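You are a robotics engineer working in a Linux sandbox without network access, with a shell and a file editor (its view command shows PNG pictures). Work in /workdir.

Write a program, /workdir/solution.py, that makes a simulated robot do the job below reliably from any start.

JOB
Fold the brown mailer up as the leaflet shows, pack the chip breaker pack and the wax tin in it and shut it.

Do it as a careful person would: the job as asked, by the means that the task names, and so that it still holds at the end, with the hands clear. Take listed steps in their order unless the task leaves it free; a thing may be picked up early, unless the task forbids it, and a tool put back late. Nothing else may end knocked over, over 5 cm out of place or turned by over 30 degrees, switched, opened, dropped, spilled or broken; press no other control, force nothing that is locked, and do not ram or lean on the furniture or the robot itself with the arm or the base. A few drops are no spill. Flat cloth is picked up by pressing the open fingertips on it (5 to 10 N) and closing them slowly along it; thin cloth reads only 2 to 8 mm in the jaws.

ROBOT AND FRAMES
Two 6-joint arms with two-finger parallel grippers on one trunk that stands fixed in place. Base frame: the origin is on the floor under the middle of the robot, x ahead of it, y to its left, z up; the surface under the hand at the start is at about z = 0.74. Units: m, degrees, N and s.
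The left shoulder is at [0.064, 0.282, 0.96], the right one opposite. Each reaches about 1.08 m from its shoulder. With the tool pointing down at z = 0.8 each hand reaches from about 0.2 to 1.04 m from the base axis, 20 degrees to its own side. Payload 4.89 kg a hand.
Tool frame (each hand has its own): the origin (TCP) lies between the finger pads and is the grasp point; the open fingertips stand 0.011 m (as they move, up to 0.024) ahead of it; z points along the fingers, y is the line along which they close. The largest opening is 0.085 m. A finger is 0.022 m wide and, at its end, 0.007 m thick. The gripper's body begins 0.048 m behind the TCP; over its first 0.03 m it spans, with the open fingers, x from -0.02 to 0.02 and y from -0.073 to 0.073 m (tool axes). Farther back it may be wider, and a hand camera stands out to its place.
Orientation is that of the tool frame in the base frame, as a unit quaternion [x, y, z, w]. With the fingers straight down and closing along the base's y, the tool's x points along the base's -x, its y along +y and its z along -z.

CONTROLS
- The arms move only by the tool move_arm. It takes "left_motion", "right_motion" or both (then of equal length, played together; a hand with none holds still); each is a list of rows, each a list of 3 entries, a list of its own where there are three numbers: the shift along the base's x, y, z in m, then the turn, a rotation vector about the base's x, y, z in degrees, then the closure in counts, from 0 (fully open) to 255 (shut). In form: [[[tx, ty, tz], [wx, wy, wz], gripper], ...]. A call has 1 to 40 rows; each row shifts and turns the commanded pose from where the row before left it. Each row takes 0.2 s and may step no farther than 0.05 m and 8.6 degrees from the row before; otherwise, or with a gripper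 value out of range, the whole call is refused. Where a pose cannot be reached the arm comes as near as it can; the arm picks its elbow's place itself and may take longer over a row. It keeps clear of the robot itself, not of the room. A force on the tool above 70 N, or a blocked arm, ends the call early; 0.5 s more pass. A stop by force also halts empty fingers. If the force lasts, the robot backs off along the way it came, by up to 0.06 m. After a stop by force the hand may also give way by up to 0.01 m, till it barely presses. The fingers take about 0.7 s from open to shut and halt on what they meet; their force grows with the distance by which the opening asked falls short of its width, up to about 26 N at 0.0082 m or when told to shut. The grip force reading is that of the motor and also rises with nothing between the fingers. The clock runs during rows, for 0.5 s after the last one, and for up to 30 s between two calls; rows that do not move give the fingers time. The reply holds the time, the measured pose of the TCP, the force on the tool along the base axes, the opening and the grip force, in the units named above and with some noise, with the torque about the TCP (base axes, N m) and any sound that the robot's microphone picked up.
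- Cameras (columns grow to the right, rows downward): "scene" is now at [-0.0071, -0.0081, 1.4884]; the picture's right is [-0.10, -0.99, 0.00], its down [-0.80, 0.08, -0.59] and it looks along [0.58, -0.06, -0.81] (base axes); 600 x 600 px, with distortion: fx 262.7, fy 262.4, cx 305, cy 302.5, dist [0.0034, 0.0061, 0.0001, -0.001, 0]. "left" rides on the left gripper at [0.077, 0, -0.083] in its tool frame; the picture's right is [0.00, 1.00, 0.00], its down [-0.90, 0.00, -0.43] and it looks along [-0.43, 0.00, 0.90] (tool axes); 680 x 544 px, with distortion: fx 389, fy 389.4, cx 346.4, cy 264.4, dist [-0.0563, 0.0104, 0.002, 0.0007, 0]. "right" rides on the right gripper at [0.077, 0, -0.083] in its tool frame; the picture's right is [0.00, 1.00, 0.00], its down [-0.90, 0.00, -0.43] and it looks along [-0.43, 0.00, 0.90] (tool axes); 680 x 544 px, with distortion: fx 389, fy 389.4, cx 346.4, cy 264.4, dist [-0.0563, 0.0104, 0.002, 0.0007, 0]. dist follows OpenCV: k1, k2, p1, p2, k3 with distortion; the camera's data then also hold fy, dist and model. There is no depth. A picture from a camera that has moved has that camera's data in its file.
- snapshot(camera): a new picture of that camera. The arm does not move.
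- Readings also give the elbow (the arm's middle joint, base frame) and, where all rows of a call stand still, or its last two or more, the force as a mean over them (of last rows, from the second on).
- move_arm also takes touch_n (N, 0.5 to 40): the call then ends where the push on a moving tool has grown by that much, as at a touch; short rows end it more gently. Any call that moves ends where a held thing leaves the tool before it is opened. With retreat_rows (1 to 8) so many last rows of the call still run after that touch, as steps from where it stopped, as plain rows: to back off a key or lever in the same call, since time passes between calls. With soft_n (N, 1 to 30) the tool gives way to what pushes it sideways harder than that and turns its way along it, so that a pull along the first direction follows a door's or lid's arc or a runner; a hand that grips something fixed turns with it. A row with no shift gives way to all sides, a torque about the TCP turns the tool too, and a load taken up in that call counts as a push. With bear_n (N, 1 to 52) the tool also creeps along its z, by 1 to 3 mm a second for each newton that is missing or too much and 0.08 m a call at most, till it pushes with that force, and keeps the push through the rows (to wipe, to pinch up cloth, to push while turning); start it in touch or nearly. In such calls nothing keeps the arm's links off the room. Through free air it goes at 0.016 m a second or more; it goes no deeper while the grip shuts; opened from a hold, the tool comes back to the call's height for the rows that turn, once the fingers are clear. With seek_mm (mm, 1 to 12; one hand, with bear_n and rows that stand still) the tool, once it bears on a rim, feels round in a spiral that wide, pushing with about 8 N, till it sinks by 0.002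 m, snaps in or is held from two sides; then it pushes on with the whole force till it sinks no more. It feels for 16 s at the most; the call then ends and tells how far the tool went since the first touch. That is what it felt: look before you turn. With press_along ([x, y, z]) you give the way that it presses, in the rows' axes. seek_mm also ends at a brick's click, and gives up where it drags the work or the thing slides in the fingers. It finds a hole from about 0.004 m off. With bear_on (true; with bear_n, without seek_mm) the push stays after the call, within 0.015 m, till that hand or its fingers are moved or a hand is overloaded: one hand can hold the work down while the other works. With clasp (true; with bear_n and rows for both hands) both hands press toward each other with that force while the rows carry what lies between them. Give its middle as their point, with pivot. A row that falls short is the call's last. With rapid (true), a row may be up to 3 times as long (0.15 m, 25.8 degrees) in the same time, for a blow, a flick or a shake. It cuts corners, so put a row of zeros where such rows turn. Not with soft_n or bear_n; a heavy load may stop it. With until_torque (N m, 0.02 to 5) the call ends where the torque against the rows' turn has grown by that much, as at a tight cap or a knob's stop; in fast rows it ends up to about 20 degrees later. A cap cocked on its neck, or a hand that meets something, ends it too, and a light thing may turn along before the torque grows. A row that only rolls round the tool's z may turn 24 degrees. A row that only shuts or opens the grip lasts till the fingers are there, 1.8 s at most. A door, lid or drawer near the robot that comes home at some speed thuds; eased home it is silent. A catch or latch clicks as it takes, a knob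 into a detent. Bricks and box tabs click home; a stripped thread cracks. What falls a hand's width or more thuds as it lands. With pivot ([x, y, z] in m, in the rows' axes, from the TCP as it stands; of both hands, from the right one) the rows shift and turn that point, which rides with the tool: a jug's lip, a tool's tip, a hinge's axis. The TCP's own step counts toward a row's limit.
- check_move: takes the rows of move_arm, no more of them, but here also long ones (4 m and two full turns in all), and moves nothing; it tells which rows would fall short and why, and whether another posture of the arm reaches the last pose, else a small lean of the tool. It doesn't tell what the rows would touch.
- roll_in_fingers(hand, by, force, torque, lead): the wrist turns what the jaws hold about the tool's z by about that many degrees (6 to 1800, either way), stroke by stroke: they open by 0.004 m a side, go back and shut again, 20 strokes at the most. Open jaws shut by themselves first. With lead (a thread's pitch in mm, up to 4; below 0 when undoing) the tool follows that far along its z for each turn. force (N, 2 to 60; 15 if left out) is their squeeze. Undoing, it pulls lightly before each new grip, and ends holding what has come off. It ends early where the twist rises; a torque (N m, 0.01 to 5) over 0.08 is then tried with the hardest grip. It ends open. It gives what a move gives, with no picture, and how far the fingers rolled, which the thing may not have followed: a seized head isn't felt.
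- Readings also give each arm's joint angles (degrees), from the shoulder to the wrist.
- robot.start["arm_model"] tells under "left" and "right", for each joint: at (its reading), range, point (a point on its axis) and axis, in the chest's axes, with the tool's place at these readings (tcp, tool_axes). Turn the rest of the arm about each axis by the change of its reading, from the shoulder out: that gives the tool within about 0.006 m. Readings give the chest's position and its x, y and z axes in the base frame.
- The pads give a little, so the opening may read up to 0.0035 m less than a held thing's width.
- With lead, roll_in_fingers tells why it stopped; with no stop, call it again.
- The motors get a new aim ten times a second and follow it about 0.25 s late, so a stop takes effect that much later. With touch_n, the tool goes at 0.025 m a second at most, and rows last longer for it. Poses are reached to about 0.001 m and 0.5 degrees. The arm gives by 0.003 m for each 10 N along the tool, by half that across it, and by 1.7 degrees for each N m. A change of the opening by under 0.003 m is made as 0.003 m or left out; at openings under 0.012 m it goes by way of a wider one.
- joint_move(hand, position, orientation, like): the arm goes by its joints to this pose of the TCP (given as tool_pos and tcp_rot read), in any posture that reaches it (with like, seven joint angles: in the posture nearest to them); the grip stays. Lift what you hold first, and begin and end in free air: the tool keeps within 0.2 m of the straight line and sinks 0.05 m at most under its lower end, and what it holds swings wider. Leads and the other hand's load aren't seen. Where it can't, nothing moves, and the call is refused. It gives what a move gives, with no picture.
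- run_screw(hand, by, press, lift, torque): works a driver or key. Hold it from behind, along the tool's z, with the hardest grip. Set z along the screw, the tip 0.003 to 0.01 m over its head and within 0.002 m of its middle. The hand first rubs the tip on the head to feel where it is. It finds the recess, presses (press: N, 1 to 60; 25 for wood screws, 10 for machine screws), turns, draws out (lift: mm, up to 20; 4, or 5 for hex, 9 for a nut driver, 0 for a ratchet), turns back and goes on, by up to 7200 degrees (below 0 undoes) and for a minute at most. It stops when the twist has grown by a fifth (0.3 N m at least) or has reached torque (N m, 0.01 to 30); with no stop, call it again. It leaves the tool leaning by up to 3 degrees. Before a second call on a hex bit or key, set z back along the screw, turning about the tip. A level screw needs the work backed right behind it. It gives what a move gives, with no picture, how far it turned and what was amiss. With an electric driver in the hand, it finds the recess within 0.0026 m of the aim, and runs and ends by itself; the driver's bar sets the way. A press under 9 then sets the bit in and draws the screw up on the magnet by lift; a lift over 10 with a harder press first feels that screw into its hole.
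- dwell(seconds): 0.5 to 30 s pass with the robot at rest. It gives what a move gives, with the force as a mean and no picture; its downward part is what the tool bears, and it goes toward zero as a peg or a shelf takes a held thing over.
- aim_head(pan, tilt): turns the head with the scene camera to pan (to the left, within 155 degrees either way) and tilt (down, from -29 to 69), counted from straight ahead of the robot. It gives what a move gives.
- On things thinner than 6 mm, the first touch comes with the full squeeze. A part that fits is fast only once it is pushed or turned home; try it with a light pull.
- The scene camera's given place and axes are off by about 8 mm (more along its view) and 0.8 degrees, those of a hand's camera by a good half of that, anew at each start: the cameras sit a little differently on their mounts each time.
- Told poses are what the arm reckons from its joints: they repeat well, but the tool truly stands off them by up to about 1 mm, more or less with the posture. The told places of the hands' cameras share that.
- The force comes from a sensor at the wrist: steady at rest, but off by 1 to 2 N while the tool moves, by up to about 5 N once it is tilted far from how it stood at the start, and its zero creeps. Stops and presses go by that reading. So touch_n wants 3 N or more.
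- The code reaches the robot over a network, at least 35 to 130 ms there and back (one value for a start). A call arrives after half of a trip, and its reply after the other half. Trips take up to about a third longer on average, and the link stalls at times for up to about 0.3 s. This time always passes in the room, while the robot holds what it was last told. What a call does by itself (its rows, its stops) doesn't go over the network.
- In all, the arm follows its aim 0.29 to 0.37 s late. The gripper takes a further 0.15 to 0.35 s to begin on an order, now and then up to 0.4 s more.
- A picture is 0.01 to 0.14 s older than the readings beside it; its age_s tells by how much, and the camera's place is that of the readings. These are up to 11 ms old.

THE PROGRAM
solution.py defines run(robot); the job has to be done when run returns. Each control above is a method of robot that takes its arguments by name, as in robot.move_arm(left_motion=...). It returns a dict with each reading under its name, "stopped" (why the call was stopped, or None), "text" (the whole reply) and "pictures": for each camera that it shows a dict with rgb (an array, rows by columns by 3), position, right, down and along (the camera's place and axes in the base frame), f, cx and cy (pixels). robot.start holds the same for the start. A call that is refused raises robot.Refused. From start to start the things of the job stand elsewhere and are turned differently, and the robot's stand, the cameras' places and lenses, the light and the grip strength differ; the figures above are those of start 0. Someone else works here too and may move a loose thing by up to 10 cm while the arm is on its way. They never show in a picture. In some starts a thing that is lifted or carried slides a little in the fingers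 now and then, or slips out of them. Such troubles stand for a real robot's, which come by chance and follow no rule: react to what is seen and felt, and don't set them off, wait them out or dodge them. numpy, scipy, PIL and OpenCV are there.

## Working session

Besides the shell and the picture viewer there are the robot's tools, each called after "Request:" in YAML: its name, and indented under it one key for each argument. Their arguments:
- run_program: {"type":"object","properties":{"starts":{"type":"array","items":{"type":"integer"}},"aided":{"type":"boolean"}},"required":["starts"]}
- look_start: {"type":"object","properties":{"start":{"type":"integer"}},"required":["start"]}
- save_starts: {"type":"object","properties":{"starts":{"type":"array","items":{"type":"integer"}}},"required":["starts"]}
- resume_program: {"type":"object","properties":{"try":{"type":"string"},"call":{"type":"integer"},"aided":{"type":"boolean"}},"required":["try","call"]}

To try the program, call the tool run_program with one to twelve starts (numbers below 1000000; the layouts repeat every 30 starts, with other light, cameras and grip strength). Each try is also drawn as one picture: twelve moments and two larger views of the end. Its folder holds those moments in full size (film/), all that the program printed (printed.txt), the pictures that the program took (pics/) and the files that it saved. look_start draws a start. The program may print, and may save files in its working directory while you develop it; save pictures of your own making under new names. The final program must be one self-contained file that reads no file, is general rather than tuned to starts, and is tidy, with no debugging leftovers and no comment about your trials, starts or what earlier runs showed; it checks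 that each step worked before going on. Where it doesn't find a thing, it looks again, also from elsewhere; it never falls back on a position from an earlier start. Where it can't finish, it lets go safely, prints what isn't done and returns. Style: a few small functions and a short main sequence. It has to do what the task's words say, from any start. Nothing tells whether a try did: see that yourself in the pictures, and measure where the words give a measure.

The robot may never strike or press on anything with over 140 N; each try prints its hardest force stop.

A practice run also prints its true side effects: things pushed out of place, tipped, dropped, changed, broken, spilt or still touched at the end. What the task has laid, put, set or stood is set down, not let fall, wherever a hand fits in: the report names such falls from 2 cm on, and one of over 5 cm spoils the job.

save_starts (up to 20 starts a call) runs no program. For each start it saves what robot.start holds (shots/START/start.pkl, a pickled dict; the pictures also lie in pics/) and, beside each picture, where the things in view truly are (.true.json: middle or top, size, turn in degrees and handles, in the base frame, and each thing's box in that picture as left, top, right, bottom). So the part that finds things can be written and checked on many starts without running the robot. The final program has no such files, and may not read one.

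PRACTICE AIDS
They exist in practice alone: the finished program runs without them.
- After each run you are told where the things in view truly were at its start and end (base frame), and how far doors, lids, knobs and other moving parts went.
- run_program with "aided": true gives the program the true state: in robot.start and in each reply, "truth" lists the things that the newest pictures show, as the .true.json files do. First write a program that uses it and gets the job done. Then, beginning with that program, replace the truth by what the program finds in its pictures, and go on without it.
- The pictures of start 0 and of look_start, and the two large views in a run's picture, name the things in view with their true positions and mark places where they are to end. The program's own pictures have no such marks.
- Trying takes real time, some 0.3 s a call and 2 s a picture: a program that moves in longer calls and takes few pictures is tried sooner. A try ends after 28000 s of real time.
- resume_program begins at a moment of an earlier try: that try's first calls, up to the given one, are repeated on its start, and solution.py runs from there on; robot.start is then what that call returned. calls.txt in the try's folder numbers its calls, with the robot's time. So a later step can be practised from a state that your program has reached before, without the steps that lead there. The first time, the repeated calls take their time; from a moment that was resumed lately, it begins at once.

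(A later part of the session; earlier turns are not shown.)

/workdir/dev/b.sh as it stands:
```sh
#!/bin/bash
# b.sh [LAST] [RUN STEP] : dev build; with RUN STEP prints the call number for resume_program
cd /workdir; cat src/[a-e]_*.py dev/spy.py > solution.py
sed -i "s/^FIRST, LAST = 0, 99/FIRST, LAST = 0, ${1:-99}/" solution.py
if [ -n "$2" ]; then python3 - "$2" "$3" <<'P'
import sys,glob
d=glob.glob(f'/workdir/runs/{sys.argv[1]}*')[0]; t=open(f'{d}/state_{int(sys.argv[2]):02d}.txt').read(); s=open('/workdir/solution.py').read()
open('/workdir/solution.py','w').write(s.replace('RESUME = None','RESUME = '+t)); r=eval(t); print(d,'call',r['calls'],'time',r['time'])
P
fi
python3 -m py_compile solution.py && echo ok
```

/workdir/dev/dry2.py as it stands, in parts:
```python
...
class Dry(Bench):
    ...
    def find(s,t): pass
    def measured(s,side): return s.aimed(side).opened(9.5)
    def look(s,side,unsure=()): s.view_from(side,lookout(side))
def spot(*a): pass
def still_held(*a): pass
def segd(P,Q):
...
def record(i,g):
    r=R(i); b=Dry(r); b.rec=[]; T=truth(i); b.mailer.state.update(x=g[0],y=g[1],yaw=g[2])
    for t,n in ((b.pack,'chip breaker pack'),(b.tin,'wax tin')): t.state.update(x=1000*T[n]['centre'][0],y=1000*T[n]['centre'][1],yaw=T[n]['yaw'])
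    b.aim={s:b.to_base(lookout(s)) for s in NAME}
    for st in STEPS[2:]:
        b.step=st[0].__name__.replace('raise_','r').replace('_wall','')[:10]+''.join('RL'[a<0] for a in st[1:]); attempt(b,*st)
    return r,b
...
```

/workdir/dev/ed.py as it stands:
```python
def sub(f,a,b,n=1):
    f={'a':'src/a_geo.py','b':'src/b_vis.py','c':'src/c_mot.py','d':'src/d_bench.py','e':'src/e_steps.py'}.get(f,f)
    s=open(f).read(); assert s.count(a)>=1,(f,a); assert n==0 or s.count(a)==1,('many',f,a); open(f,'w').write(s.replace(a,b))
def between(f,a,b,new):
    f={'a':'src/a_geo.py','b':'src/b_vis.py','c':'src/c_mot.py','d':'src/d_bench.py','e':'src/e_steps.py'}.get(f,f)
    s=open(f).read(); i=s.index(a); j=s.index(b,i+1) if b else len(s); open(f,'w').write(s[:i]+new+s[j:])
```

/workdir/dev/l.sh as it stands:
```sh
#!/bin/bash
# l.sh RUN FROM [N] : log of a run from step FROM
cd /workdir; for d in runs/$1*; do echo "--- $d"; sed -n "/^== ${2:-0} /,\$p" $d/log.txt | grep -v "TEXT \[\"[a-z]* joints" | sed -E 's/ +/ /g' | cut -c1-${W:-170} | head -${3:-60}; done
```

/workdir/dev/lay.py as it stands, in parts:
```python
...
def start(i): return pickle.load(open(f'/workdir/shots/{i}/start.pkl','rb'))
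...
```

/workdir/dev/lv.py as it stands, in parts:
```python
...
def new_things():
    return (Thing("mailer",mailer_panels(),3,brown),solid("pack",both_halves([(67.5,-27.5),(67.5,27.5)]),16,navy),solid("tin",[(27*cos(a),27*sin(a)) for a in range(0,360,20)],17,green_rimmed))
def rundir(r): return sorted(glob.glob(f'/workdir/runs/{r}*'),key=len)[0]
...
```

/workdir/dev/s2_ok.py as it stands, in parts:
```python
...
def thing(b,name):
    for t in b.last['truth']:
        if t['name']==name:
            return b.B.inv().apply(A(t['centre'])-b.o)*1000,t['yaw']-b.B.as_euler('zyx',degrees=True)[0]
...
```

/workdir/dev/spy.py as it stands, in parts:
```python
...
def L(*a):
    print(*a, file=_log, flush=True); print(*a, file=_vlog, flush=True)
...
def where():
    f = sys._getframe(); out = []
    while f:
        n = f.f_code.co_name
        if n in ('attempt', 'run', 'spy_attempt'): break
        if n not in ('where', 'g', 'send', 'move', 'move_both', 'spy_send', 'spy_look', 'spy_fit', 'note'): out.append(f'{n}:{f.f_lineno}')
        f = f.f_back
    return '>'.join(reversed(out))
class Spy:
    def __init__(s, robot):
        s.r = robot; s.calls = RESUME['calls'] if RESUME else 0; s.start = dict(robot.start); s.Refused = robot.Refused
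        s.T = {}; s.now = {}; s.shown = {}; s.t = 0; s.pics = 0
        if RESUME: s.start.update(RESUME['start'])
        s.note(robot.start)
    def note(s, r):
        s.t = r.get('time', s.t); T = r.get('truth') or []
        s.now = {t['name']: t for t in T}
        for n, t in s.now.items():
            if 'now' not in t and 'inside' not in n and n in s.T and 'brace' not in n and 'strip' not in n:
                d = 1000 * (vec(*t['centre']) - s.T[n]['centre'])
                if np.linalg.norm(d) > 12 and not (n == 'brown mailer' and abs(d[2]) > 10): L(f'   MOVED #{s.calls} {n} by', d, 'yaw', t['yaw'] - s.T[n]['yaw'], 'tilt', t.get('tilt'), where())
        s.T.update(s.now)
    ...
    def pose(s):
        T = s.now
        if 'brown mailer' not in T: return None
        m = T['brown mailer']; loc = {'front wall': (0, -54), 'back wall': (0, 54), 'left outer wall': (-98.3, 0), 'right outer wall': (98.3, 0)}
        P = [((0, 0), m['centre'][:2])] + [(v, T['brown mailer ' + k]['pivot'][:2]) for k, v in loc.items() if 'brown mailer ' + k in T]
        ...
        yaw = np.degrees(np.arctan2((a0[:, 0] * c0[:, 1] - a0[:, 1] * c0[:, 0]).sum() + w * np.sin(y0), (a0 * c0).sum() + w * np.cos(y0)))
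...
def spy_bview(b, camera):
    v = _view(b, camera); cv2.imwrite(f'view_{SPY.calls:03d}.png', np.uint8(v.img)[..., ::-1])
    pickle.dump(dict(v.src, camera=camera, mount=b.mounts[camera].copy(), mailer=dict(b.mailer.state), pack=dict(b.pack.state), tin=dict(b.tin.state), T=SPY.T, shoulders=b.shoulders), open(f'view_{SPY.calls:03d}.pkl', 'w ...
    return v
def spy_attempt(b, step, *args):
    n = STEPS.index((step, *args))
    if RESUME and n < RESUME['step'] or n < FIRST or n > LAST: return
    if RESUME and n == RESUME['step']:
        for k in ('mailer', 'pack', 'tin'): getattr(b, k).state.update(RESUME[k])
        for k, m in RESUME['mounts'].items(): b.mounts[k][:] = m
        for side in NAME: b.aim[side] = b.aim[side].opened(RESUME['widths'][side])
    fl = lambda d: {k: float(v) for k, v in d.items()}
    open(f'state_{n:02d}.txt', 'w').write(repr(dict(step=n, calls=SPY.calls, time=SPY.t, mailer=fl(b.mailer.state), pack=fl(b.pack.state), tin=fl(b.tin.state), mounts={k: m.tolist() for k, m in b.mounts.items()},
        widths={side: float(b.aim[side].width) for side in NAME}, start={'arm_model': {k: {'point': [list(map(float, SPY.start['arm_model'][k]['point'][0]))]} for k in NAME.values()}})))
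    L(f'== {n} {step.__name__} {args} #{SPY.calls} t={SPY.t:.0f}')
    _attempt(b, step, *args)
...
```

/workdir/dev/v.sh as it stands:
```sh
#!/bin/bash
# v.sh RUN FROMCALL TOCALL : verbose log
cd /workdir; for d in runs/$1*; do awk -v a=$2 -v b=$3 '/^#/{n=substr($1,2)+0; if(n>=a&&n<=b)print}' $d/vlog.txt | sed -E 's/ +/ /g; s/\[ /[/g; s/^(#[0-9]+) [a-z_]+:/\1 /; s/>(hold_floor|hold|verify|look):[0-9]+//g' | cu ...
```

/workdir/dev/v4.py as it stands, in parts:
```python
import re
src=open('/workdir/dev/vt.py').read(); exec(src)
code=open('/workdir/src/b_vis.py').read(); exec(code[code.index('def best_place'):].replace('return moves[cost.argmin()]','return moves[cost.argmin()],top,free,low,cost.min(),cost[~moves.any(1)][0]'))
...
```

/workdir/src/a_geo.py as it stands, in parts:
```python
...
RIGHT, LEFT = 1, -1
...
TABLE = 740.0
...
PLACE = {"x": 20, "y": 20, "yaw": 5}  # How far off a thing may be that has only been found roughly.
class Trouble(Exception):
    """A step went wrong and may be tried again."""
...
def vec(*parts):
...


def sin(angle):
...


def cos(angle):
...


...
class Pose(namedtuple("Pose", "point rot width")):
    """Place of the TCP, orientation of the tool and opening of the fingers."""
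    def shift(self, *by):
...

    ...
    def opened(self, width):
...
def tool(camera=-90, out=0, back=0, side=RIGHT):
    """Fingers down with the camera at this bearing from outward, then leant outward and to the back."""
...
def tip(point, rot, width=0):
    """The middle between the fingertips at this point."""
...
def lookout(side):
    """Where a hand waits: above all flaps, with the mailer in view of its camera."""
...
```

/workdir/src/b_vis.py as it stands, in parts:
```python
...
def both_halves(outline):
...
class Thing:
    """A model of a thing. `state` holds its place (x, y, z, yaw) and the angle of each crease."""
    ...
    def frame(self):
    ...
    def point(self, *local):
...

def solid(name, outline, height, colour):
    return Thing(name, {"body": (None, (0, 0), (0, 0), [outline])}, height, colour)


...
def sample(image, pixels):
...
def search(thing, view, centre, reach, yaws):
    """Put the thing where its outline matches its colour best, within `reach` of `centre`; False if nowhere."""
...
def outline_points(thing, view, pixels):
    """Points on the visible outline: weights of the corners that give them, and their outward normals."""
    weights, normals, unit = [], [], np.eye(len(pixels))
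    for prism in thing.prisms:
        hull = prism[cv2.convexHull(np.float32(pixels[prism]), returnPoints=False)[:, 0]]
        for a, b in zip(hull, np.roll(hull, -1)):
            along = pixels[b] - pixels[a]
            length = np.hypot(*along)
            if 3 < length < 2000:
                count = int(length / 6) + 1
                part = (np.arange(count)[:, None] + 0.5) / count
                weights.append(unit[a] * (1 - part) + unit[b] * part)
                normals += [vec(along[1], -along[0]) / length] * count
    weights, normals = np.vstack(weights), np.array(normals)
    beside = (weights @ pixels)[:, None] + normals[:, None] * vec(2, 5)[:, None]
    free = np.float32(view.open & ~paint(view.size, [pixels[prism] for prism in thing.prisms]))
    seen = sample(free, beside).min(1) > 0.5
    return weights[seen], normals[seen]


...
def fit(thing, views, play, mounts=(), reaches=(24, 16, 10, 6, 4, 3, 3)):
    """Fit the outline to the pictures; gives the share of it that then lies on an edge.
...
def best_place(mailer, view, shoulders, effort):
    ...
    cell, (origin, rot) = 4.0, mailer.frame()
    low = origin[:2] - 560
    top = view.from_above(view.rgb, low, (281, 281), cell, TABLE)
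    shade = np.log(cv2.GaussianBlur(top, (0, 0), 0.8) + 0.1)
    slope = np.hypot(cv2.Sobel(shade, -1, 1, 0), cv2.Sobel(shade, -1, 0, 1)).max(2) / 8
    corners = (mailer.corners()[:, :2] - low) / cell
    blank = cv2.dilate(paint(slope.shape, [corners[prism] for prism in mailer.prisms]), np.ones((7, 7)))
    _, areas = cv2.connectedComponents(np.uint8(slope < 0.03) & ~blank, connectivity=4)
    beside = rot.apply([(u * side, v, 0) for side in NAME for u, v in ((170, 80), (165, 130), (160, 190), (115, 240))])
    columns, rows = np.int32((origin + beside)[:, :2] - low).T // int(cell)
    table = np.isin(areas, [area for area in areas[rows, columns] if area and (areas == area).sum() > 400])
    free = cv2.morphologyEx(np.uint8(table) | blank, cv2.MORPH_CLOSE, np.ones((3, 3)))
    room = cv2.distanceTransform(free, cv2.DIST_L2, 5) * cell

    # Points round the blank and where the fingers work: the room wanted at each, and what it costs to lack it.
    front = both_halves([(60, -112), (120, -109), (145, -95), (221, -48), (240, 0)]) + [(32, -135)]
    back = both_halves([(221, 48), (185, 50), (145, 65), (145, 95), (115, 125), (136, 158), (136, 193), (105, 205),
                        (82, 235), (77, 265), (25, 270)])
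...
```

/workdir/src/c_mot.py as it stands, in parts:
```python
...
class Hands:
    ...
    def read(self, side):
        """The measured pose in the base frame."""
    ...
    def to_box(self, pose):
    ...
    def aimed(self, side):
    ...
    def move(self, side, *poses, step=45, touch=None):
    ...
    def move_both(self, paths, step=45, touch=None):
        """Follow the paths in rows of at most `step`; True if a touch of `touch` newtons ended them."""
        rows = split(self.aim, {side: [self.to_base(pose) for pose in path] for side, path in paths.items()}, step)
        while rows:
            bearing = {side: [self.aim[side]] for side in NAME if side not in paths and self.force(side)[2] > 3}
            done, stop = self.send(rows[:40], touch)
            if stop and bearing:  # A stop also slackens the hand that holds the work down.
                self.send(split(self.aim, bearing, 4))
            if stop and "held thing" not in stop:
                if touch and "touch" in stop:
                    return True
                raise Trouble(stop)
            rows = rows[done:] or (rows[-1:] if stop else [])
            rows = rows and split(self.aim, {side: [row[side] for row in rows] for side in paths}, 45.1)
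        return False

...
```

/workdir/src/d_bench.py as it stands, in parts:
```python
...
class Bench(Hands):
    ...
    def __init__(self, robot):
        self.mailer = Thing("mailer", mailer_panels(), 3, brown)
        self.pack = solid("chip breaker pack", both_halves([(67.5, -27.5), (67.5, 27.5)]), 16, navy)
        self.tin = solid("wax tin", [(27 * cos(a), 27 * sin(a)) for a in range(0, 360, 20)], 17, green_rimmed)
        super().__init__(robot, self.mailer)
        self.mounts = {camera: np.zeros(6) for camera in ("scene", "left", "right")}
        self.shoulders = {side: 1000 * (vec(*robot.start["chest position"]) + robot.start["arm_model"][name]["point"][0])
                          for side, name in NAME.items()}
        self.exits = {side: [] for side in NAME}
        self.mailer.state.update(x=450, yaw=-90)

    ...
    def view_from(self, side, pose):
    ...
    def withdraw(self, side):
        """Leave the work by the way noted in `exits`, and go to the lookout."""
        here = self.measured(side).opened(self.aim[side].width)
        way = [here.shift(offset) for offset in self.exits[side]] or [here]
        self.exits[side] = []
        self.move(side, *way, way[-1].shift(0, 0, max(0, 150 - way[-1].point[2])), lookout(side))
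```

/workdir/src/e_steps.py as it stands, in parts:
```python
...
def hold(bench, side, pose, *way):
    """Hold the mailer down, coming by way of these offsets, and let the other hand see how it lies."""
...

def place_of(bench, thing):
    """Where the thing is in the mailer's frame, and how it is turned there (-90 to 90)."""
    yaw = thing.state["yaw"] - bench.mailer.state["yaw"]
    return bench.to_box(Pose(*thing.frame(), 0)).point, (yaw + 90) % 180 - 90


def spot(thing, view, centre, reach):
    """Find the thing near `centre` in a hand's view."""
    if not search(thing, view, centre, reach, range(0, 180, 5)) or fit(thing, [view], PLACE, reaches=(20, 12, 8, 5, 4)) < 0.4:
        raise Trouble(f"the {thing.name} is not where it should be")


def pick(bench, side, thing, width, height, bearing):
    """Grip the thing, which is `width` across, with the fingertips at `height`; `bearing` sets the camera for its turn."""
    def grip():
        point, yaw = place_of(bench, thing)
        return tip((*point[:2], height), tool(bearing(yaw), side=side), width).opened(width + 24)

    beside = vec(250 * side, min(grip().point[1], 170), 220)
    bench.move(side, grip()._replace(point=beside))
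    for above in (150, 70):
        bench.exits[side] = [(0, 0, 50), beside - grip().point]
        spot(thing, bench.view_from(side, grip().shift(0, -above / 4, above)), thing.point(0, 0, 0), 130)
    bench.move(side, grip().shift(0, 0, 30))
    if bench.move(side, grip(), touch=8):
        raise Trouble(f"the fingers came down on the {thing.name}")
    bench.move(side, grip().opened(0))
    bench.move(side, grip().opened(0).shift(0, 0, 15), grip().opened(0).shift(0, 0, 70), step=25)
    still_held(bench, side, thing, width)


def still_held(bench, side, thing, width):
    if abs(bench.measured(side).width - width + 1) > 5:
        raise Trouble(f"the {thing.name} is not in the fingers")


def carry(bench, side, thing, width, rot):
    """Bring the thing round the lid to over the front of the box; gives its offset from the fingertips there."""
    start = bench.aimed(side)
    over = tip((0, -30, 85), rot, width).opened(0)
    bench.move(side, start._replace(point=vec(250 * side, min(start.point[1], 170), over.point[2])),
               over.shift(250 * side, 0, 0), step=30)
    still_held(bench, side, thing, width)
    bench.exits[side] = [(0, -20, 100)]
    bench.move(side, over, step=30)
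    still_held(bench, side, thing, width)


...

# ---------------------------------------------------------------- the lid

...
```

```bash
cd /workdir; python3 - <<'E'
exec(open('dev/ed.py').read())
open('src/a_geo.py','a').write('''

def beside(side, pose, height):
    """The pose moved out to where the way to the front of the box is clear of the raised lid."""
    return pose._replace(point=vec(250 * side, min(pose.point[1], 170), height))
''')
sub('b','    beside = (weights @ pixels)','    outside = (weights @ pixels)'); sub('b','sample(free, beside)','sample(free, outside)')
sub('b','    beside = rot.apply([(u * side','    near = rot.apply([(u * side'); sub('b','(origin + beside)','(origin + near)')
sub('c','if touch and "touch" in stop:','if touch and "as was asked" in stop:')
sub('d','''        self.move(side, *way, way[-1].shift(0, 0, max(0, 150 - way[-1].point[2])), lookout(side))
''','''        way.append(way[-1].shift(0, 0, max(0, 150 - way[-1].point[2])))
        if way[-1].point[1] > 170:
            way.append(beside(side, way[-1], max(220, way[-1].point[2])))
        self.move(side, *way, lookout(side))
''')
sub('e','''    beside = vec(250 * side, min(grip().point[1], 170), 220)
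    bench.move(side, grip()._replace(point=beside))
    for above in (150, 70):
        bench.exits[side] = [(0, 0, 50), beside - grip().point]
''','''    bench.move(side, beside(side, grip(), 220))
    for above in (150, 70):
''')
sub('e','''    start = bench.aimed(side)
    over = tip((0, -30, 85), rot, width).opened(0)
    bench.move(side, start._replace(point=vec(250 * side, min(start.point[1], 170), over.point[2])),
               over.shift(250 * side, 0, 0), step=30)
''','''    over = tip((0, -30, 85), rot, width).opened(0)
    bench.move(side, *(beside(side, pose, over.point[2]) for pose in (bench.aimed(side), over)), step=30)
''')
E
tail -5 src/a_geo.py; head -3 src/b_vis.py; W=200 dev/l.sh 044 12; dev/v.sh 044 244 295; ls runs/044_start0 | grep view_.*png
```

```text
def beside(side, pose, height):
    """The pose moved out to where the way to the front of the box is clear of the raised lid."""
    return pose._replace(point=vec(250 * side, min(pose.point[1], 170), height))

# ---------------------------------------------------------------- the things, as hinged convex prisms

--- runs/044_start0
== 12 pack_breakers () #235 t=587
 fit chip breaker pack #237 err [4.3 0.4] -1 z 8 agree 0.81
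 look r #239 err [0.3 0.1 0. ] [0.98] 
 look l #245 err [-0.2 -0.5 -0.4] [0.96] 
 fit chip breaker pack #248 err [-0.4 -1.7] -0 z 8 agree 1.00
 fit chip breaker pack #250 err [-0.3 -1.5] -0 z 8 agree 0.96
 MOVED #254 chip breaker pack by [-1. -1. 70.] yaw 0.0 tilt 0 pack_breakers:972>pick:929
 MOVED #255 chip breaker pack by [-359. 70. 7.] yaw -68.0 tilt 0 pack_breakers:973>carry:942
 MOVED #256 chip breaker pack by [ -53. -244. 0.] yaw 0.0 tilt 0 pack_breakers:973>carry:946
 MOVED #257 chip breaker pack by [ 27. -6. -69.] yaw 0.0 tilt 0 pack_breakers:974
 look l #262 err [ 0.1 -0.1 -0.3] [0.95] 
 fit chip breaker pack #262 err [ -2.3 -10.1] 0 z 11 agree 0.72
== 13 pack_tin () #264 t=633
 fit wax tin #266 err [7.1 2.3] -51 z 8 agree 1.00
 look r #268 err [0.1 0.4 0.1] [0.98] 
 fit wax tin #271 err [ 0.7 -0.4] -31 z 8 agree 0.86
 fit wax tin #273 err [ 0.9 -0.4] -40 z 8 agree 0.82
 MOVED #277 wax tin by [ 0. 0. 70.] yaw 0.0 tilt 0 pack_tin:987>pick:929
 MOVED #278 wax tin by [-151. -30. 10.] yaw 0.0 tilt 0 pack_tin:988>carry:942
 MOVED #279 wax tin by [ 57. 244. -1.] yaw 0.0 tilt 0 pack_tin:988>carry:946
 MOVED #280 wax tin by [ 25. -6. -48.] yaw 0.0 tilt 0 pack_tin:989
 MOVED #281 wax tin by [ 0. 0. -12.] yaw 0.0 tilt 0 pack_tin:990
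!! pack_tin: stopped in row 1 (right hand): the force on the tool changed by as much as was asked; the commanded pose now lies on the row's line, as far along as the tool got
 MOVED #283 wax tin by [ -33. -203. 259.] yaw -2.0 tilt 22 withdraw:606
 MOVED #284 wax tin by [ -20. -175. 37.] yaw 14.0 tilt 0 pack_tin:981>side_of:959>find:575
 MOVED #294 wax tin by [ 21. 176. -37.] yaw -14.0 tilt 22 withdraw:606
!! Stopped: the wax tin is not to be seen. Not done: pack_tin, fold_wing, fold_wing, bend_tuck, shut_lid
END #295 t=676 bacwal=89 frowal=90 Lbacear=90 Lfroear=90 Linnwal=92 Loutwal=90 Lwaltop=87 Lwin=0 lid=-1 Rbacear=90 Rfroear=90 Rinnwal=88 Routwal=90 Rwaltop=92 Rwin=-1 tuc=1
#244 971>view_from:568 r [92.8 -4.6 62.1] F[5.1 -5.1 24.9] w0.0 l [-200.4 9.9 280.1] F[-0.1 0.1 0.2] w0.0 
#246 972>pick:921 r [93.2 -3.8 62.1] F[3.7 -5.6 26.2] w0.0 l [-250.8 170.8 206.9] F[-0.1 -0.3 0.9] w79.5 
#247 972>pick:924>view_from:568 r [93.2 -3.6 62.1] F[4. -4.8 24.8] w0.0 l [-262.5 305.5 165.1] F[-0.1 -0.3 -0.3] w79.2 
#249 972>pick:924>view_from:568 r [93.2 -3.6 62.1] F[4. -4.2 24.4] w0.0 l [-259.2 321.8 84.7] F[0. -0.2 0.6] w79.2 
#251 972>pick:925 r [93. -3.3 62. ] F[4.3 -5. 25.6] w0.0 l [-260. 338.9 45.1] F[-0.2 -0. 0.3] w79.2 
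#252 972>pick:926 r [93. -3.3 62. ] F[3.7 -3.8 24.9] w0.0 l [-259.8 338.6 15.6] F[0.2 -0.3 0.2] w79.5 
#253 972>pick:928 r [92.9 -3.2 62. ] F[3.7 -3.4 24.5] w0.0 l [-259.8 339.1 8. ] F[-0.7 -0.1 0.5] w55.1 
#254 972>pick:929 r [92.9 -3.1 62. ] F[3.9 -4.6 25.7] w0.0 l [-259.6 338.8 78.1] F[0.2 0.4 -1.7] w55.1 
#255 973>carry:942 r [92.9 -3. 62. ] F[3.7 -2.8 24.3] w0.0 l [-250.8 -28.4 85.2] F[0.4 0.1 -0.6] w55.1 
#256 973>carry:946 r [92.8 -2.9 62. ] F[2.3 -3. 24.8] w0.0 l [-0.8 -28.5 84.6] F[-1. -0.1 -0.7] w55.1 
#257 974 r [92.8 -2.6 62.1] F[4. -1.2 24.1] w0.0 l [-1.1 -0.8 15.9] F[-0.3 -2.5 1.2] w55.1 bacwal=87 lid=-7
#258 975 r [92.2 -2.2 62.1] F[2.3 0.4 23.8] w0.0 l [-1.5 -1.5 15.7] F[-0. -4.1 -0.3] w61.5 lid=-3
#259 976 r [92.6 -2.1 61.9] F[2.6 0.9 23.6] w0.0 l [-1.2 -32.8 101.6] F[0.1 0.3 -0.1] w62.3 bacwal=89 lid=-1
#260 977>seen_inside:952>withdraw:606 r [92.6 -2.1 61.9] F[3.6 0.9 23.7] w0.0 l [-201.2 11.4 280.3] F[-0.4 -0.7 -0.1] w0.0 
#261 977>seen_inside:954>view_from:568 r [92.5 -2.1 61.9] F[2.8 0.4 23.7] w0.0 l [-201.3 12. 280.4] F[-0.6 -0.1 0.4] w0.0 
#263 606 r [94.1 -3.7 61.9] F[2.7 0.2 23.6] w0.0 l [-200.9 11.7 280.6] F[-0.7 -0.6 -0.1] w0.0 Rfroear=91
#264 606 r [199.8 10. 279.8] F[0. -0.2 -0.4] w0.0 
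#265 981>side_of:959>find:575 r [376.7 33. 315.7] F[-1. 1.1 -0.8] w0.0 l [-402. -153.4 315.6] F[0. 0.4 -0.1] w0.0 Rfroear=90
#267 986>view_from:568 r [199. 10.4 279.8] F[-0.2 0.4 -0.1] w0.0 
#269 987>pick:921 r [249.1 116.1 206.5] F[-0.8 0.9 -0.6] w78.9 
#270 987>pick:924>view_from:568 r [180.9 78. 161.3] F[-0.6 1.7 -0.8] w78.9 
#272 987>pick:924>view_from:568 r [184.7 92.1 82.1] F[-0.2 1.5 -1.3] w78.9 
#274 987>pick:925 r [185.1 110.6 41.5] F[-1.2 1.2 -1. ] w78.9 
#275 987>pick:926 r [185.3 110.8 10.9] F[-0.5 1.6 -0.5] w78.9 
#276 987>pick:928 r [185.2 110.8 4.2] F[-0.8 1.6 -0.3] w53.1 
#277 987>pick:929 r [185.2 110.1 75.1] F[-0.6 1.3 -1.5] w53.1 
#278 988>carry:942 r [249.2 -29.8 84.4] F[-0.7 1.8 -1.3] w53.1 
#279 988>carry:946 r [-1.5 -29.8 84.3] F[-0.6 1.4 -1.2] w53.1 
#280 989 r [-1.4 -4.2 35.6] F[-0.3 1.4 -0.7] w53.1 
#281 990 r [-1.3 -3.8 23.2] F[-1. 1.5 0.5] w53.1 
#282 606 l [-199.3 9.6 280. ] F[-1.3 -0.3 -0.2] w0.0 
#283 606 r [202. 9.4 283.3] F[-0.6 0.4 -0.7] w53.1 
#284 981>side_of:959>find:575 r [378.8 29. 319.4] F[-0.5 1.3 -1. ] w53.1 l [-400.9 -152.1 316.2] F[-0.5 -0. -0.5] w0.0 
#294 606 r [201.3 8.7 282.7] F[-0.1 0.1 -0.5] w53.1 
#295 606 l [-200. 9. 279.9] F[-0.8 -0.7 0.3] w0.0 
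view_237.png
view_239.png
view_245.png
view_248.png
view_250.png
view_262.png
view_266.png
view_268.png
view_271.png
view_273.png
view_285.png
view_287.png
view_289.png
view_291.png
view_293.png
```

```bash
cd /workdir; python3 - <<'E'
exec(open('dev/ed.py').read())
between('e','def place_of(','# ---------------------------------------------------------------- the lid','''def place_of(bench, thing):
    """Where the thing is in the mailer's frame, and how it is turned there."""
    return bench.to_box(Pose(*thing.frame(), 0)).point, thing.state["yaw"] - bench.mailer.state["yaw"]


def spot(thing, view, centre, reach):
    """Find the thing near `centre` in a hand's view."""
    found = search(thing, view, centre, reach, range(0, 180, 5))
    if not found or fit(thing, [view], PLACE, reaches=(20, 12, 8, 5, 4)) < 0.4:
        raise Trouble(f"the {thing.name} is not where it should be")


def grip_on(bench, side, thing):
    """The pose with open fingers round the thing; a round one is taken with the camera towards the robot."""
    point, yaw = place_of(bench, thing)
    rot = tool(-90 if thing is bench.tin else (side * yaw + 120) % 180 - 120, side=side)
    return tip((*point[:2], thing.grip_height), rot, thing.width).opened(thing.width + 24)


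def pick(bench, side, thing):
    """Home in on the thing with the hand's camera, and shut the fingers on it."""
    bench.move(side, beside(side, grip_on(bench, side, thing), 220))
    for above in (150, 70):
        view = bench.view_from(side, grip_on(bench, side, thing).shift(0, -above / 4, above))
        spot(thing, view, thing.point(0, 0, 0), 130)
    grip = grip_on(bench, side, thing)
    bench.move(side, grip.shift(0, 0, 30))
    if bench.move(side, grip, touch=8):
        raise Trouble(f"the fingers came down on the {thing.name}")
    bench.move(side, grip.opened(0))
    return grip.opened(0)


def carry(bench, side, thing, *poses, step=30, touch=None):
    bench.move(side, *poses, step=step, touch=touch)
    if abs(bench.measured(side).width - thing.width) > 5:
        raise Trouble(f"the {thing.name} is not well held")


def let_go(bench, side, thing, play):
    here = bench.aimed(side).opened(thing.width + play)
    bench.move(side, here)
    bench.move(side, here.shift(0, 0, 60), here.shift(0, -30, 85), step=20)


def put_back(bench, side, thing, grip):
    here = bench.measured(side).opened(0)
    here = here.shift(0, 0, max(0, 100 - here.point[2]))
    bench.move(side, here, beside(side, here, 100), beside(side, grip, 100), grip.shift(0, 0, 70), grip.shift(0, 0, 30))
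    bench.move(side, grip, touch=8)
    let_go(bench, side, thing, 24)


def pack(bench, thing, level, camera, play):
    """Lay the thing in the box at height `level`, with the camera at this bearing; open the fingers by `play`."""
    def over(v, z):
        return tip((0, v, z + thing.grip_height), tool(camera, side=side), thing.width).opened(0)

    thing.state["z"] = TABLE
    bench.find(thing)
    side = RIGHT if place_of(bench, thing)[0][0] > 0 else LEFT
    bench.look(-side)
    hold(bench, -side, tip((-95 * side, -5, 62), tool(-90, 30, 0, -side)), (-20 * side, 0, 100), (0, 0, 20))
    grip = pick(bench, side, thing)
    try:
        carry(bench, side, thing, grip.shift(0, 0, 15), grip.shift(0, 0, 70))
        carry(bench, side, thing, *(beside(side, pose, over(0, 76).point[2]) for pose in (grip, over(-30, 76))))
        carry(bench, side, thing, over(-30, 76))
        carry(bench, side, thing, over(-20, 72), over(-2, 67), over(-2, level + 15), step=10)
        carry(bench, side, thing, over(-2, level), touch=12)
        if bench.measured(side).point[2] > over(-2, level + 8).point[2]:
            raise Trouble(f"the {thing.name} does not go down into the box")
    except Trouble:
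        if bench.measured(side).width > 5:
            put_back(bench, side, thing, grip)
        raise
    let_go(bench, side, thing, play)
    bench.withdraw(side)
    thing.state["z"] = TABLE + level
    spot(thing, bench.look(side), bench.mailer.point(0, 0, 0), 40)


def pack_breakers(bench):
    pack(bench, bench.breakers, 6, 0, 7)


def pack_tin(bench):
    pack(bench, bench.tin, 17, -90, 16)


''')
sub('b','''def solid(name, outline, height, colour):
    return Thing(name, {"body": (None, (0, 0), (0, 0), [outline])}, height, colour)
''','''class Item(Thing):
    """A solid thing that is gripped across its `width`, with the fingertips at `grip_height`."""

    def __init__(self, name, outline, height, colour, grip_height):
        super().__init__(name, {"body": (None, (0, 0), (0, 0), [outline])}, height, colour)
        self.width, self.grip_height = np.ptp(outline, axis=0).min(), grip_height
''')
sub('d','''        self.pack = solid("chip breaker pack", both_halves([(67.5, -27.5), (67.5, 27.5)]), 16, navy)
        self.tin = solid("wax tin", [(27 * cos(a), 27 * sin(a)) for a in range(0, 360, 20)], 17, green_rimmed)
''','''        self.breakers = Item("chip breaker pack", both_halves([(67.5, -27.5), (67.5, 27.5)]), 16, navy, 8)
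        self.tin = Item("wax tin", [(27 * cos(a), 27 * sin(a)) for a in range(0, 360, 18)], 17, green_rimmed, 5)
''')
sub('dev/spy.py','dict(b.pack.state)','dict(b.breakers.state)'); sub('dev/spy.py','fl(b.pack.state)','fl(b.breakers.state)')
sub('dev/spy.py',"getattr(b, k).state.update","getattr(b, k.replace('pack', 'breakers')).state.update")
sub('dev/dry2.py','(b.pack,','(b.breakers,'); sub('dev/dry2.py','def still_held(*a): pass','def carry(bench,side,thing,*p,**k): bench.move(side,*p)')
for f in ('dev/lv.py','dev/vt.py'):
    s=open(f).read().replace('solid(','Item(').replace('16,navy)','16,navy,8)').replace('17,green_rimmed)','17,green_rimmed,5)'); open(f,'w').write(s)
# moves of carried things are logged as offsets from the fingertips
sub('dev/spy.py',"""                if np.linalg.norm(d) > 12 and not""","""                held = [h for h in ('left', 'right') if 'carry' in where() and abs(r.get(h + '_opening', 0) - 0.054) < 0.004 and n in ('wax tin', 'chip breaker pack') and np.linalg.norm(vec(*t['centre']) - r[h + '_tool_pos']) < 0.08]
                if held:
                    R = Rotation.from_quat(r[held[0] + '_tcp_rot']); o = R.inv().apply(vec(*t['centre']) - r[held[0] + '_tool_pos']) * 1000
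                    if np.linalg.norm(o - s.off.get(n, 99)) > 2.5 or t.get('tilt'): L(f'   inhand #{s.calls} {n}', o, 'tilt', t.get('tilt'))
                    s.off[n] = o
                elif np.linalg.norm(d) > 12 and not""")
sub('dev/spy.py',"s.T = {}; s.now","s.off = {}; s.T = {}; s.now")
E
dev/b.sh 99 044_start0 13
```

```text
/workdir/runs/044_start0 call 264 time 632.9
ok
```

Request:
resume_program:
  try: "runs/044_start0"
  call: 264
  aided: true

```text
start 0: the program ran to its end; ended at 927 s after 152 calls; force stops 0; side effects: none; picture: runs/045_start0/film.png
truly, at the start (base frame, m): brown mailer middle [0.551, -0.008, 0.741], turned -103.0 degrees; chip breaker pack middle [0.938, 0.156, 0.748], turned -34.0 degrees; brown mailer inside top [0.555, -0.009, 0.743], turned -103.0 degrees; wax tin middle [0.621, -0.23, 0.748], turned 21.0 degrees; mailer leaflet middle [0.892, -0.22, 0.873], turned -134.0 degrees; brown mailer right lid wing middle [0.688, -0.152, 0.741], turned to 0.0 degrees (shut 90.0, open 0.0); brown mailer right back ear middle [0.604, -0.143, 0.741], turned to 0.0 degrees (shut 90.0, open 0.0); brown mailer right inner wall middle [0.507, -0.196, 0.741], turned to 0.0 degrees (shut 90.0, open 0.0); brown mailer left inner wall middle [0.595, 0.18, 0.741], turned to 0.0 degrees (shut 90.0, open 0.0); brown mailer right wall top middle [0.515, -0.165, 0.741], turned to 0.0 degrees (shut 90.0, open 0.0); brown mailer right outer wall middle [0.522, -0.133, 0.741], turned to -0.0 degrees (shut 90.0, open 0.0); ball of twine middle [0.704, -0.506, 0.775], turned -135.0 degrees; brown mailer left wall top middle [0.588, 0.148, 0.741], turned to 0.0 degrees (shut 90.0, open 0.0); brown mailer lid middle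 [0.712, -0.046, 0.741], turned to -0.0 degrees (shut 90.0, open 0.0); brown mailer tuck flap middle [0.788, -0.064, 0.741], turned to -0.0 degrees (shut 90.0, open 0.0); brown mailer left outer wall middle [0.58, 0.116, 0.741], turned to -0.0 degrees (shut 90.0, open 0.0)
truly, at the end (base frame, m): brown mailer middle [0.561, -0.03, 0.741], turned -104.0 degrees; chip breaker pack middle [0.565, -0.028, 0.751], turned -104.0 degrees; brown mailer left wall top middle [0.584, 0.062, 0.801], turned to 87.2 degrees (shut 90.0, open 0.0); brown mailer right wall top middle [0.538, -0.122, 0.8], turned to 91.1 degrees (shut 90.0, open 0.0); brown mailer left lid wing middle [0.582, 0.051, 0.779], turned to 98.1 degrees (shut 90.0, open 0.0); brown mailer right lid wing middle [0.541, -0.112, 0.779], turned to 97.5 degrees (shut 90.0, open 0.0); brown mailer left outer wall middle [0.585, 0.066, 0.771], turned to 89.5 degrees (shut 90.0, open 0.0); brown mailer right outer wall middle [0.537, -0.125, 0.771], turned to 89.5 degrees (shut 90.0, open 0.0); brown mailer left inner wall middle [0.583, 0.059, 0.772], turned to 92.1 degrees (shut 90.0, open 0.0); brown mailer lid middle [0.562, -0.03, 0.801], turned to 89.2 degrees (shut 90.0, open 0.0); brown mailer tuck flap middle [0.512, -0.017, 0.775], turned to 90.4 degrees (shut 90.0, open 0.0); brown mailer back wall middle [0.613, -0.043, 0.771], turned to 90.6 degrees (shut 90.0, open 0.0); brown mailer front wall middle [0.509, -0.017, 0.771], turned to 89.7 degrees (shut 90.0, open 0.0); ball of twine middle [0.704, -0.506, 0.775], turned -135.0 degrees; mailer leaflet middle [0.892, -0.22, 0.873], turned -134.0 degrees
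truly, parts that move: brown mailer right lid wing turns from 90 (shut) to 0 (open) degrees: 0 at the start, -0.9 to 164.2 on the way, 97.5 at the end; brown mailer right back ear turns from 90 (shut) to 0 (open) degrees: 0 at the start, 0 to 89.5 on the way, 89.5 at the end; brown mailer right inner wall turns from 90 (shut) to 0 (open) degrees: 0 at the start, 0 to 88.2 on the way, 88.2 at the end; brown mailer left inner wall turns from 90 (shut) to 0 (open) degrees: 0 at the start, 0 to 92.1 on the way, 92.1 at the end; brown mailer right wall top turns from 90 (shut) to 0 (open) degrees: 0 at the start, 0 to 91.7 on the way, 91.1 at the end; brown mailer right outer wall turns from 90 (shut) to 0 (open) degrees: -0 at the start, -0 to 90.4 on the way, 89.5 at the end; brown mailer left wall top turns from 90 (shut) to 0 (open) degrees: 0 at the start, 0 to 88.8 on the way, 87.2 at the end; brown mailer lid turns from 90 (shut) to 0 (open) degrees: -0 at the start, -6.7 to 89.2 on the way, 89.2 at the end
pack_tin: the wax tin is not well held
shut_lid: the lid stands at only 56 degrees
The mailer is folded, packed and shut.
```

```bash
cd /workdir; W=200 dev/l.sh 045 13
```

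```text
--- runs/045_start0
== 13 pack_tin () #264 t=633
 fit wax tin #266 err [6.9 2. ] -39 z 8 agree 1.00
 look l #268 err [ 0.2 -0.7 -0.1] [0.98] 
 look r #274 err [ 0.5 -0. 0.1] [0.98] 
 fit wax tin #277 err [ 0.6 -0.4] -66 z 8 agree 0.85
 fit wax tin #279 err [ 1. -0.4] 69 z 8 agree 0.82
 inhand #283 wax tin [ 1.4 0.3 16.8] tilt 0
 MOVED #284 wax tin by [ -6. -34. -71.] yaw -13.0 tilt 0 pack_tin:1001>pack:980>carry:948
 STOP #284 stopped in row 4 (right hand): the held thing left the tool; the commanded pose is now the measured one pack_tin:1001>pack:980>carry:948
!! pack_tin: the wax tin is not well held
 fit wax tin #290 err [8.5 4.1] -26 z 8 agree 1.00
 look l #292 err [-0. -0.3 0. ] [0.96] 
 look r #298 err [0.2 0.2 0.4] [0.98] 
 fit wax tin #301 err [ 0.6 -0.7] -53 z 8 agree 0.79
 fit wax tin #303 err [ 0.7 -0.5] 82 z 8 agree 0.86
 inhand #310 chip breaker pack [ 0.5 1.7 46.2] tilt 0
 inhand #311 chip breaker pack [-0.5 1.9 33.7] tilt 0
 look r #317 err [0.2 0. 0.3] [0.99] 
 fit wax tin #317 err [1.4 3.6] -53 z 27 agree 0.70
== 14 fold_wing (-1,) #319 t=710
 look l #324 err [ 0.4 -0.1 0.1] [0.95] 
 look l #331 err [ 0.4 -0.1 0.3] [0.94] Lwin=96(98)
== 15 fold_wing (1,) #333 t=747
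 look r #338 err [-0.2 0.6 0.1] [0.97] 
 look r #345 err [-0.2 0.9 0.2] [0.97] Rwin=96(164)
== 16 bend_tuck () #347 t=783
 look l #349 err [-0.4 -0.6 0.1] [0.97] 
 look r #356 err [0.1 0.2 0.3] [0.97] 
 look r #365 err [ 0.1 -0.2 0.5] [0.98] tuc=52(50)
 STOP #367 stopped in row 4 (left hand): the held thing left the tool; the commanded pose is now the measured one withdraw:618
== 17 shut_lid () #368 t=819
 look l #370 err [-0.1 -0.1 -0.2] [0.98] 
 look r #377 err [ 0.5 -0.1 0.5] [0.98] 
 STOP #380 stopped in row 25 (right hand): the held thing left the tool; the commanded pose is now the measured one shut_lid:1072
 look r #390 err [ 0.1 -0. 0.4] [0.8] lid=56(53) tuc=90(50)
!! shut_lid: the lid stands at only 56 degrees
 STOP #392 stopped in row 4 (left hand): the held thing left the tool; the commanded pose is now the measured one withdraw:618
 look l #395 err [-0.2 -0.8 -0.5] [0.8] tuc=90(50)
 look r #402 err [0.3 0.1 0.4] [0.82] tuc=91(50)
 look r #413 err [-0.2 -0.2 0.4] [0.99] lid=89(89)
 STOP #415 stopped in row 3 (left hand): the held thing left the tool; the commanded pose is now the measured one withdraw:618
!! The mailer is folded, packed and shut.
END #416 t=927 bacwal=91 frowal=90 Lbacear=90 Lfroear=90 Linnwal=92 Loutwal=90 Lwaltop=87 Lwin=98 lid=89 Rbacear=90 Rfroear=90 Rinnwal=88 Routwal=90 Rwaltop=91 Rwin=98 tuc=90
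```

```bash
cd /workdir; W=260 dev/v.sh 045 357 413
```

```text
#357 1046 r [-0.4 65.5 221.1] F[-0.1 2. 0.1] w0.0 l [-101.4 -6.7 58.1] F[-4.3 -4.2 27.1] w64.1 
#358 1047 r [-0.5 65.8 217.7] F[1. 2.3 5.1] w0.0 l [-101.4 -6.8 57.9] F[-2.7 -4.1 26.6] w63.5 
#359 1048 r [-0.9 1.5 172.9] F[-0.5 1. 3.5] w0.0 l [-101.4 -6.5 57.9] F[-2.7 -2.9 26.7] w63.5 lid=3 tuc=80
#360 1049 r [-0.8 -17.2 156.4] F[-1.7 1.5 3.8] w0.0 l [-101.4 -6.5 57.9] F[-2.7 -3.1 26.3] w63.5 bacwal=91 lid=11 tuc=89
#362 1051 r [-0.4 18.8 241.3] F[-0.4 1.4 -0.4] w0.0 l [-101.3 -6.4 57.8] F[-2.4 -3.3 26.1] w63.5 lid=1 tuc=50
#363 1052>withdraw:618 r [199.9 8.6 281.5] F[-0.1 0.5 0.3] w0.0 l [-101.5 -6.4 57.9] F[-3.5 -3.4 26.3] w64.1 
#364 1052>view_from:577 r [199.5 8.8 281.3] F[-0.1 0.4 0.3] w0.0 l [-101.4 -6.4 57.8] F[-2.5 -3.1 26.1] w63.5 
#366 618 r [199.8 8.2 280.7] F[-0.3 0.9 0.1] w0.0 l [-101.5 -6.7 57.8] F[-2.5 -3.2 25.9] w63.5 
#367 618 l [-120.9 -6.7 100.7] F[-0.2 -0.3 -0.5] w50.5 
#368 618 l [-200.5 9.6 279.5] F[-0. -0.3 -0.4] w0.0 
#369 1068>hold_wall:1024>view_from:577 l [-200.4 9.7 279.6] F[0.2 -0.5 -0.1] w0.0 
#371 1068>hold_wall:1025 l [-104. -8.3 80. ] F[-0.7 0. -0.4] w60.0 
#372 1068>hold_wall:1025>press:660 l [-103.8 -8.2 67.5] F[0.1 -0.4 -0.6] w60.0 
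#373 1068>hold_wall:1025>press:663>push:527 l [-101.1 -7.4 58.6] F[-1.1 -2.7 12.5] w61.2 
#374 1068>hold_wall:1025>press:663>push:527 l [-100.7 -7.5 58.6] F[-2.8 -2.6 22.1] w62.9 
#375 1068>hold_wall:1025>press:663>push:527 l [-100.7 -7.4 58.5] F[-2.6 -3.5 26.7] w63.5 
#376 1068>hold_wall:1025>view_from:577 r [199.5 9.6 280. ] F[-0.4 0.8 0.1] w0.0 l [-100.6 -7.4 58.5] F[-2.2 -3.2 26.8] w63.5 
#378 1070 r [-0.5 24.5 150.4] F[-0.9 1.5 0.1] w84.7 l [-101.1 -6.2 58.5] F[-3. -3.5 27.4] w64.1 
#379 1071 r [-0.4 -55.7 130.5] F[-1.6 3.5 1.9] w85.3 l [-101. -6.1 58.4] F[-3.3 -3.6 27. ] w63.5 lid=47
#380 1072 r [-0.4 -16.7 101.5] F[0.8 -0.2 1.6] w46.4 lid=48 tuc=105
#381 1072 l [-100.3 -6. 58.2] F[-2. -3.1 30.7] w64.4 
#382 1072 r [-0.4 -16.1 98.5] F[-2.8 -1.1 3.3] w46.7 l [-100.3 -5.6 58.2] F[-2.3 -3.4 31.6] w64.7 tuc=107
#383 1073 r [-0.3 -23.9 76.7] F[-0.9 -0.9 1.9] w46.7 l [-100.4 -5.6 58.1] F[-3.3 -3.8 31. ] w64.7 lid=65
#384 1074 r [-0.1 -35.2 74.8] F[-0.6 3.8 0.2] w71.3 l [-100.4 -5.4 58. ] F[-3.5 -3.9 31. ] w64.7 tuc=82
#385 1075 r [-0.1 -53.8 60.8] F[1.3 3.7 11.4] w72.5 l [-100.6 -5.4 57.9] F[-3.6 -3.3 30.6] w64.7 lid=86 tuc=47
#387 1078 r [-0. -55.6 80.8] F[-0.2 2.7 0.2] w70.5 l [-100.6 -5.3 57.8] F[-3.5 -3.1 30.7] w64.7 lid=72 tuc=50
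#388 1079>withdraw:618 r [199.9 10.6 278.3] F[-0.2 0.5 0.1] w0.0 l [-100.6 -5.4 57.8] F[-3.7 -2.9 29.2] w64.7 lid=53
#389 1079>view_from:577 r [199.7 10.5 278.2] F[-0.5 0.7 0.1] w0.0 l [-100.6 -5.4 57.8] F[-3.4 -2.6 29.4] w64.7 
#391 618 r [200.2 10.8 279. ] F[-0.5 0.2 0. ] w0.0 l [-101.4 -7.1 57.8] F[-3.5 -2.6 29.5] w64.7 
#392 618 l [-121.4 -7.1 100.8] F[-0.3 0.4 -0.3] w60.0 
#393 618 l [-200.5 9.8 280. ] F[-0.4 0.1 0. ] w0.0 
#394 1068>hold_wall:1024>view_from:577 l [-200.4 10. 279.8] F[0.1 0. 0.1] w0.0 
#396 1068>hold_wall:1025 l [-103. -8.2 80.8] F[-0.9 -0. 0.5] w60.0 
#397 1068>hold_wall:1025>press:660 l [-103. -8. 67.4] F[-0.7 0.3 0.6] w60.0 
#398 1068>hold_wall:1025>press:663>push:527 l [-100.5 -7.4 59. ] F[-1.1 -1.6 13.6] w61.5 
#399 1068>hold_wall:1025>press:663>push:527 l [-99.9 -7.2 58.7] F[-2.7 -1.9 21.3] w62.9 
#400 1068>hold_wall:1025>press:663>push:527 l [-99.8 -6.9 58.6] F[-2.7 -3.2 25.8] w63.5 
#401 1068>hold_wall:1025>view_from:577 r [200.1 9.5 280.3] F[-0.1 1.1 0.1] w0.0 l [-99.8 -6.9 58.6] F[-2.7 -2.8 25.6] w63.5 
#403 1070 r [-0.2 24.9 150.9] F[-0.6 1.5 -0.4] w85.3 l [-100.5 -6. 58.5] F[-2.7 -3.5 26.6] w63.5 
#404 1071 r [0.1 -55.7 129.4] F[-0.3 1.8 0.2] w85.3 l [-100.5 -6. 58.5] F[-2.4 -3.5 26.1] w63.5 
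#405 1072 r [0.2 -16.5 100.1] F[0.8 -2.3 1.5] w46.7 l [-100.5 -5.8 58.4] F[-2.8 -2.4 25.4] w63.5 bacwal=88 lid=56 tuc=103
#406 1073 r [0.1 -24.6 78.6] F[-1.6 -1.4 -0.2] w46.7 l [-100.7 -6. 58.2] F[-2.6 -2.5 25.9] w63.5 lid=71
#407 1074 r [0.2 -35.3 76.7] F[-0.2 2.3 -1.1] w70.5 l [-100.7 -5.9 58.2] F[-2.6 -2.7 25.4] w63.5 tuc=101
#408 1075 r [-0.4 -55.9 58.7] F[-0.2 0.7 1.6] w70.5 l [-100.8 -5.9 58. ] F[-2.7 -2.3 25. ] w63.5 bacwal=90 lid=89 tuc=90
#410 1078 r [-0.2 -55.6 83.1] F[-0.7 2.2 -0.7] w70.5 l [-100.8 -5.7 57.8] F[-3.8 -2.4 24.5] w63.5 
#411 1079>withdraw:618 r [200.3 9. 281.1] F[-0.2 0.1 -0.2] w0.0 l [-100.8 -5.7 57.9] F[-3.7 -2.3 24.8] w64.1 
#412 1079>view_from:577 r [200.1 9.1 281. ] F[-0.6 0.3 -0.1] w0.0 l [-100.8 -5.7 57.8] F[-3.5 -2.3 24.6] w63.5 
```

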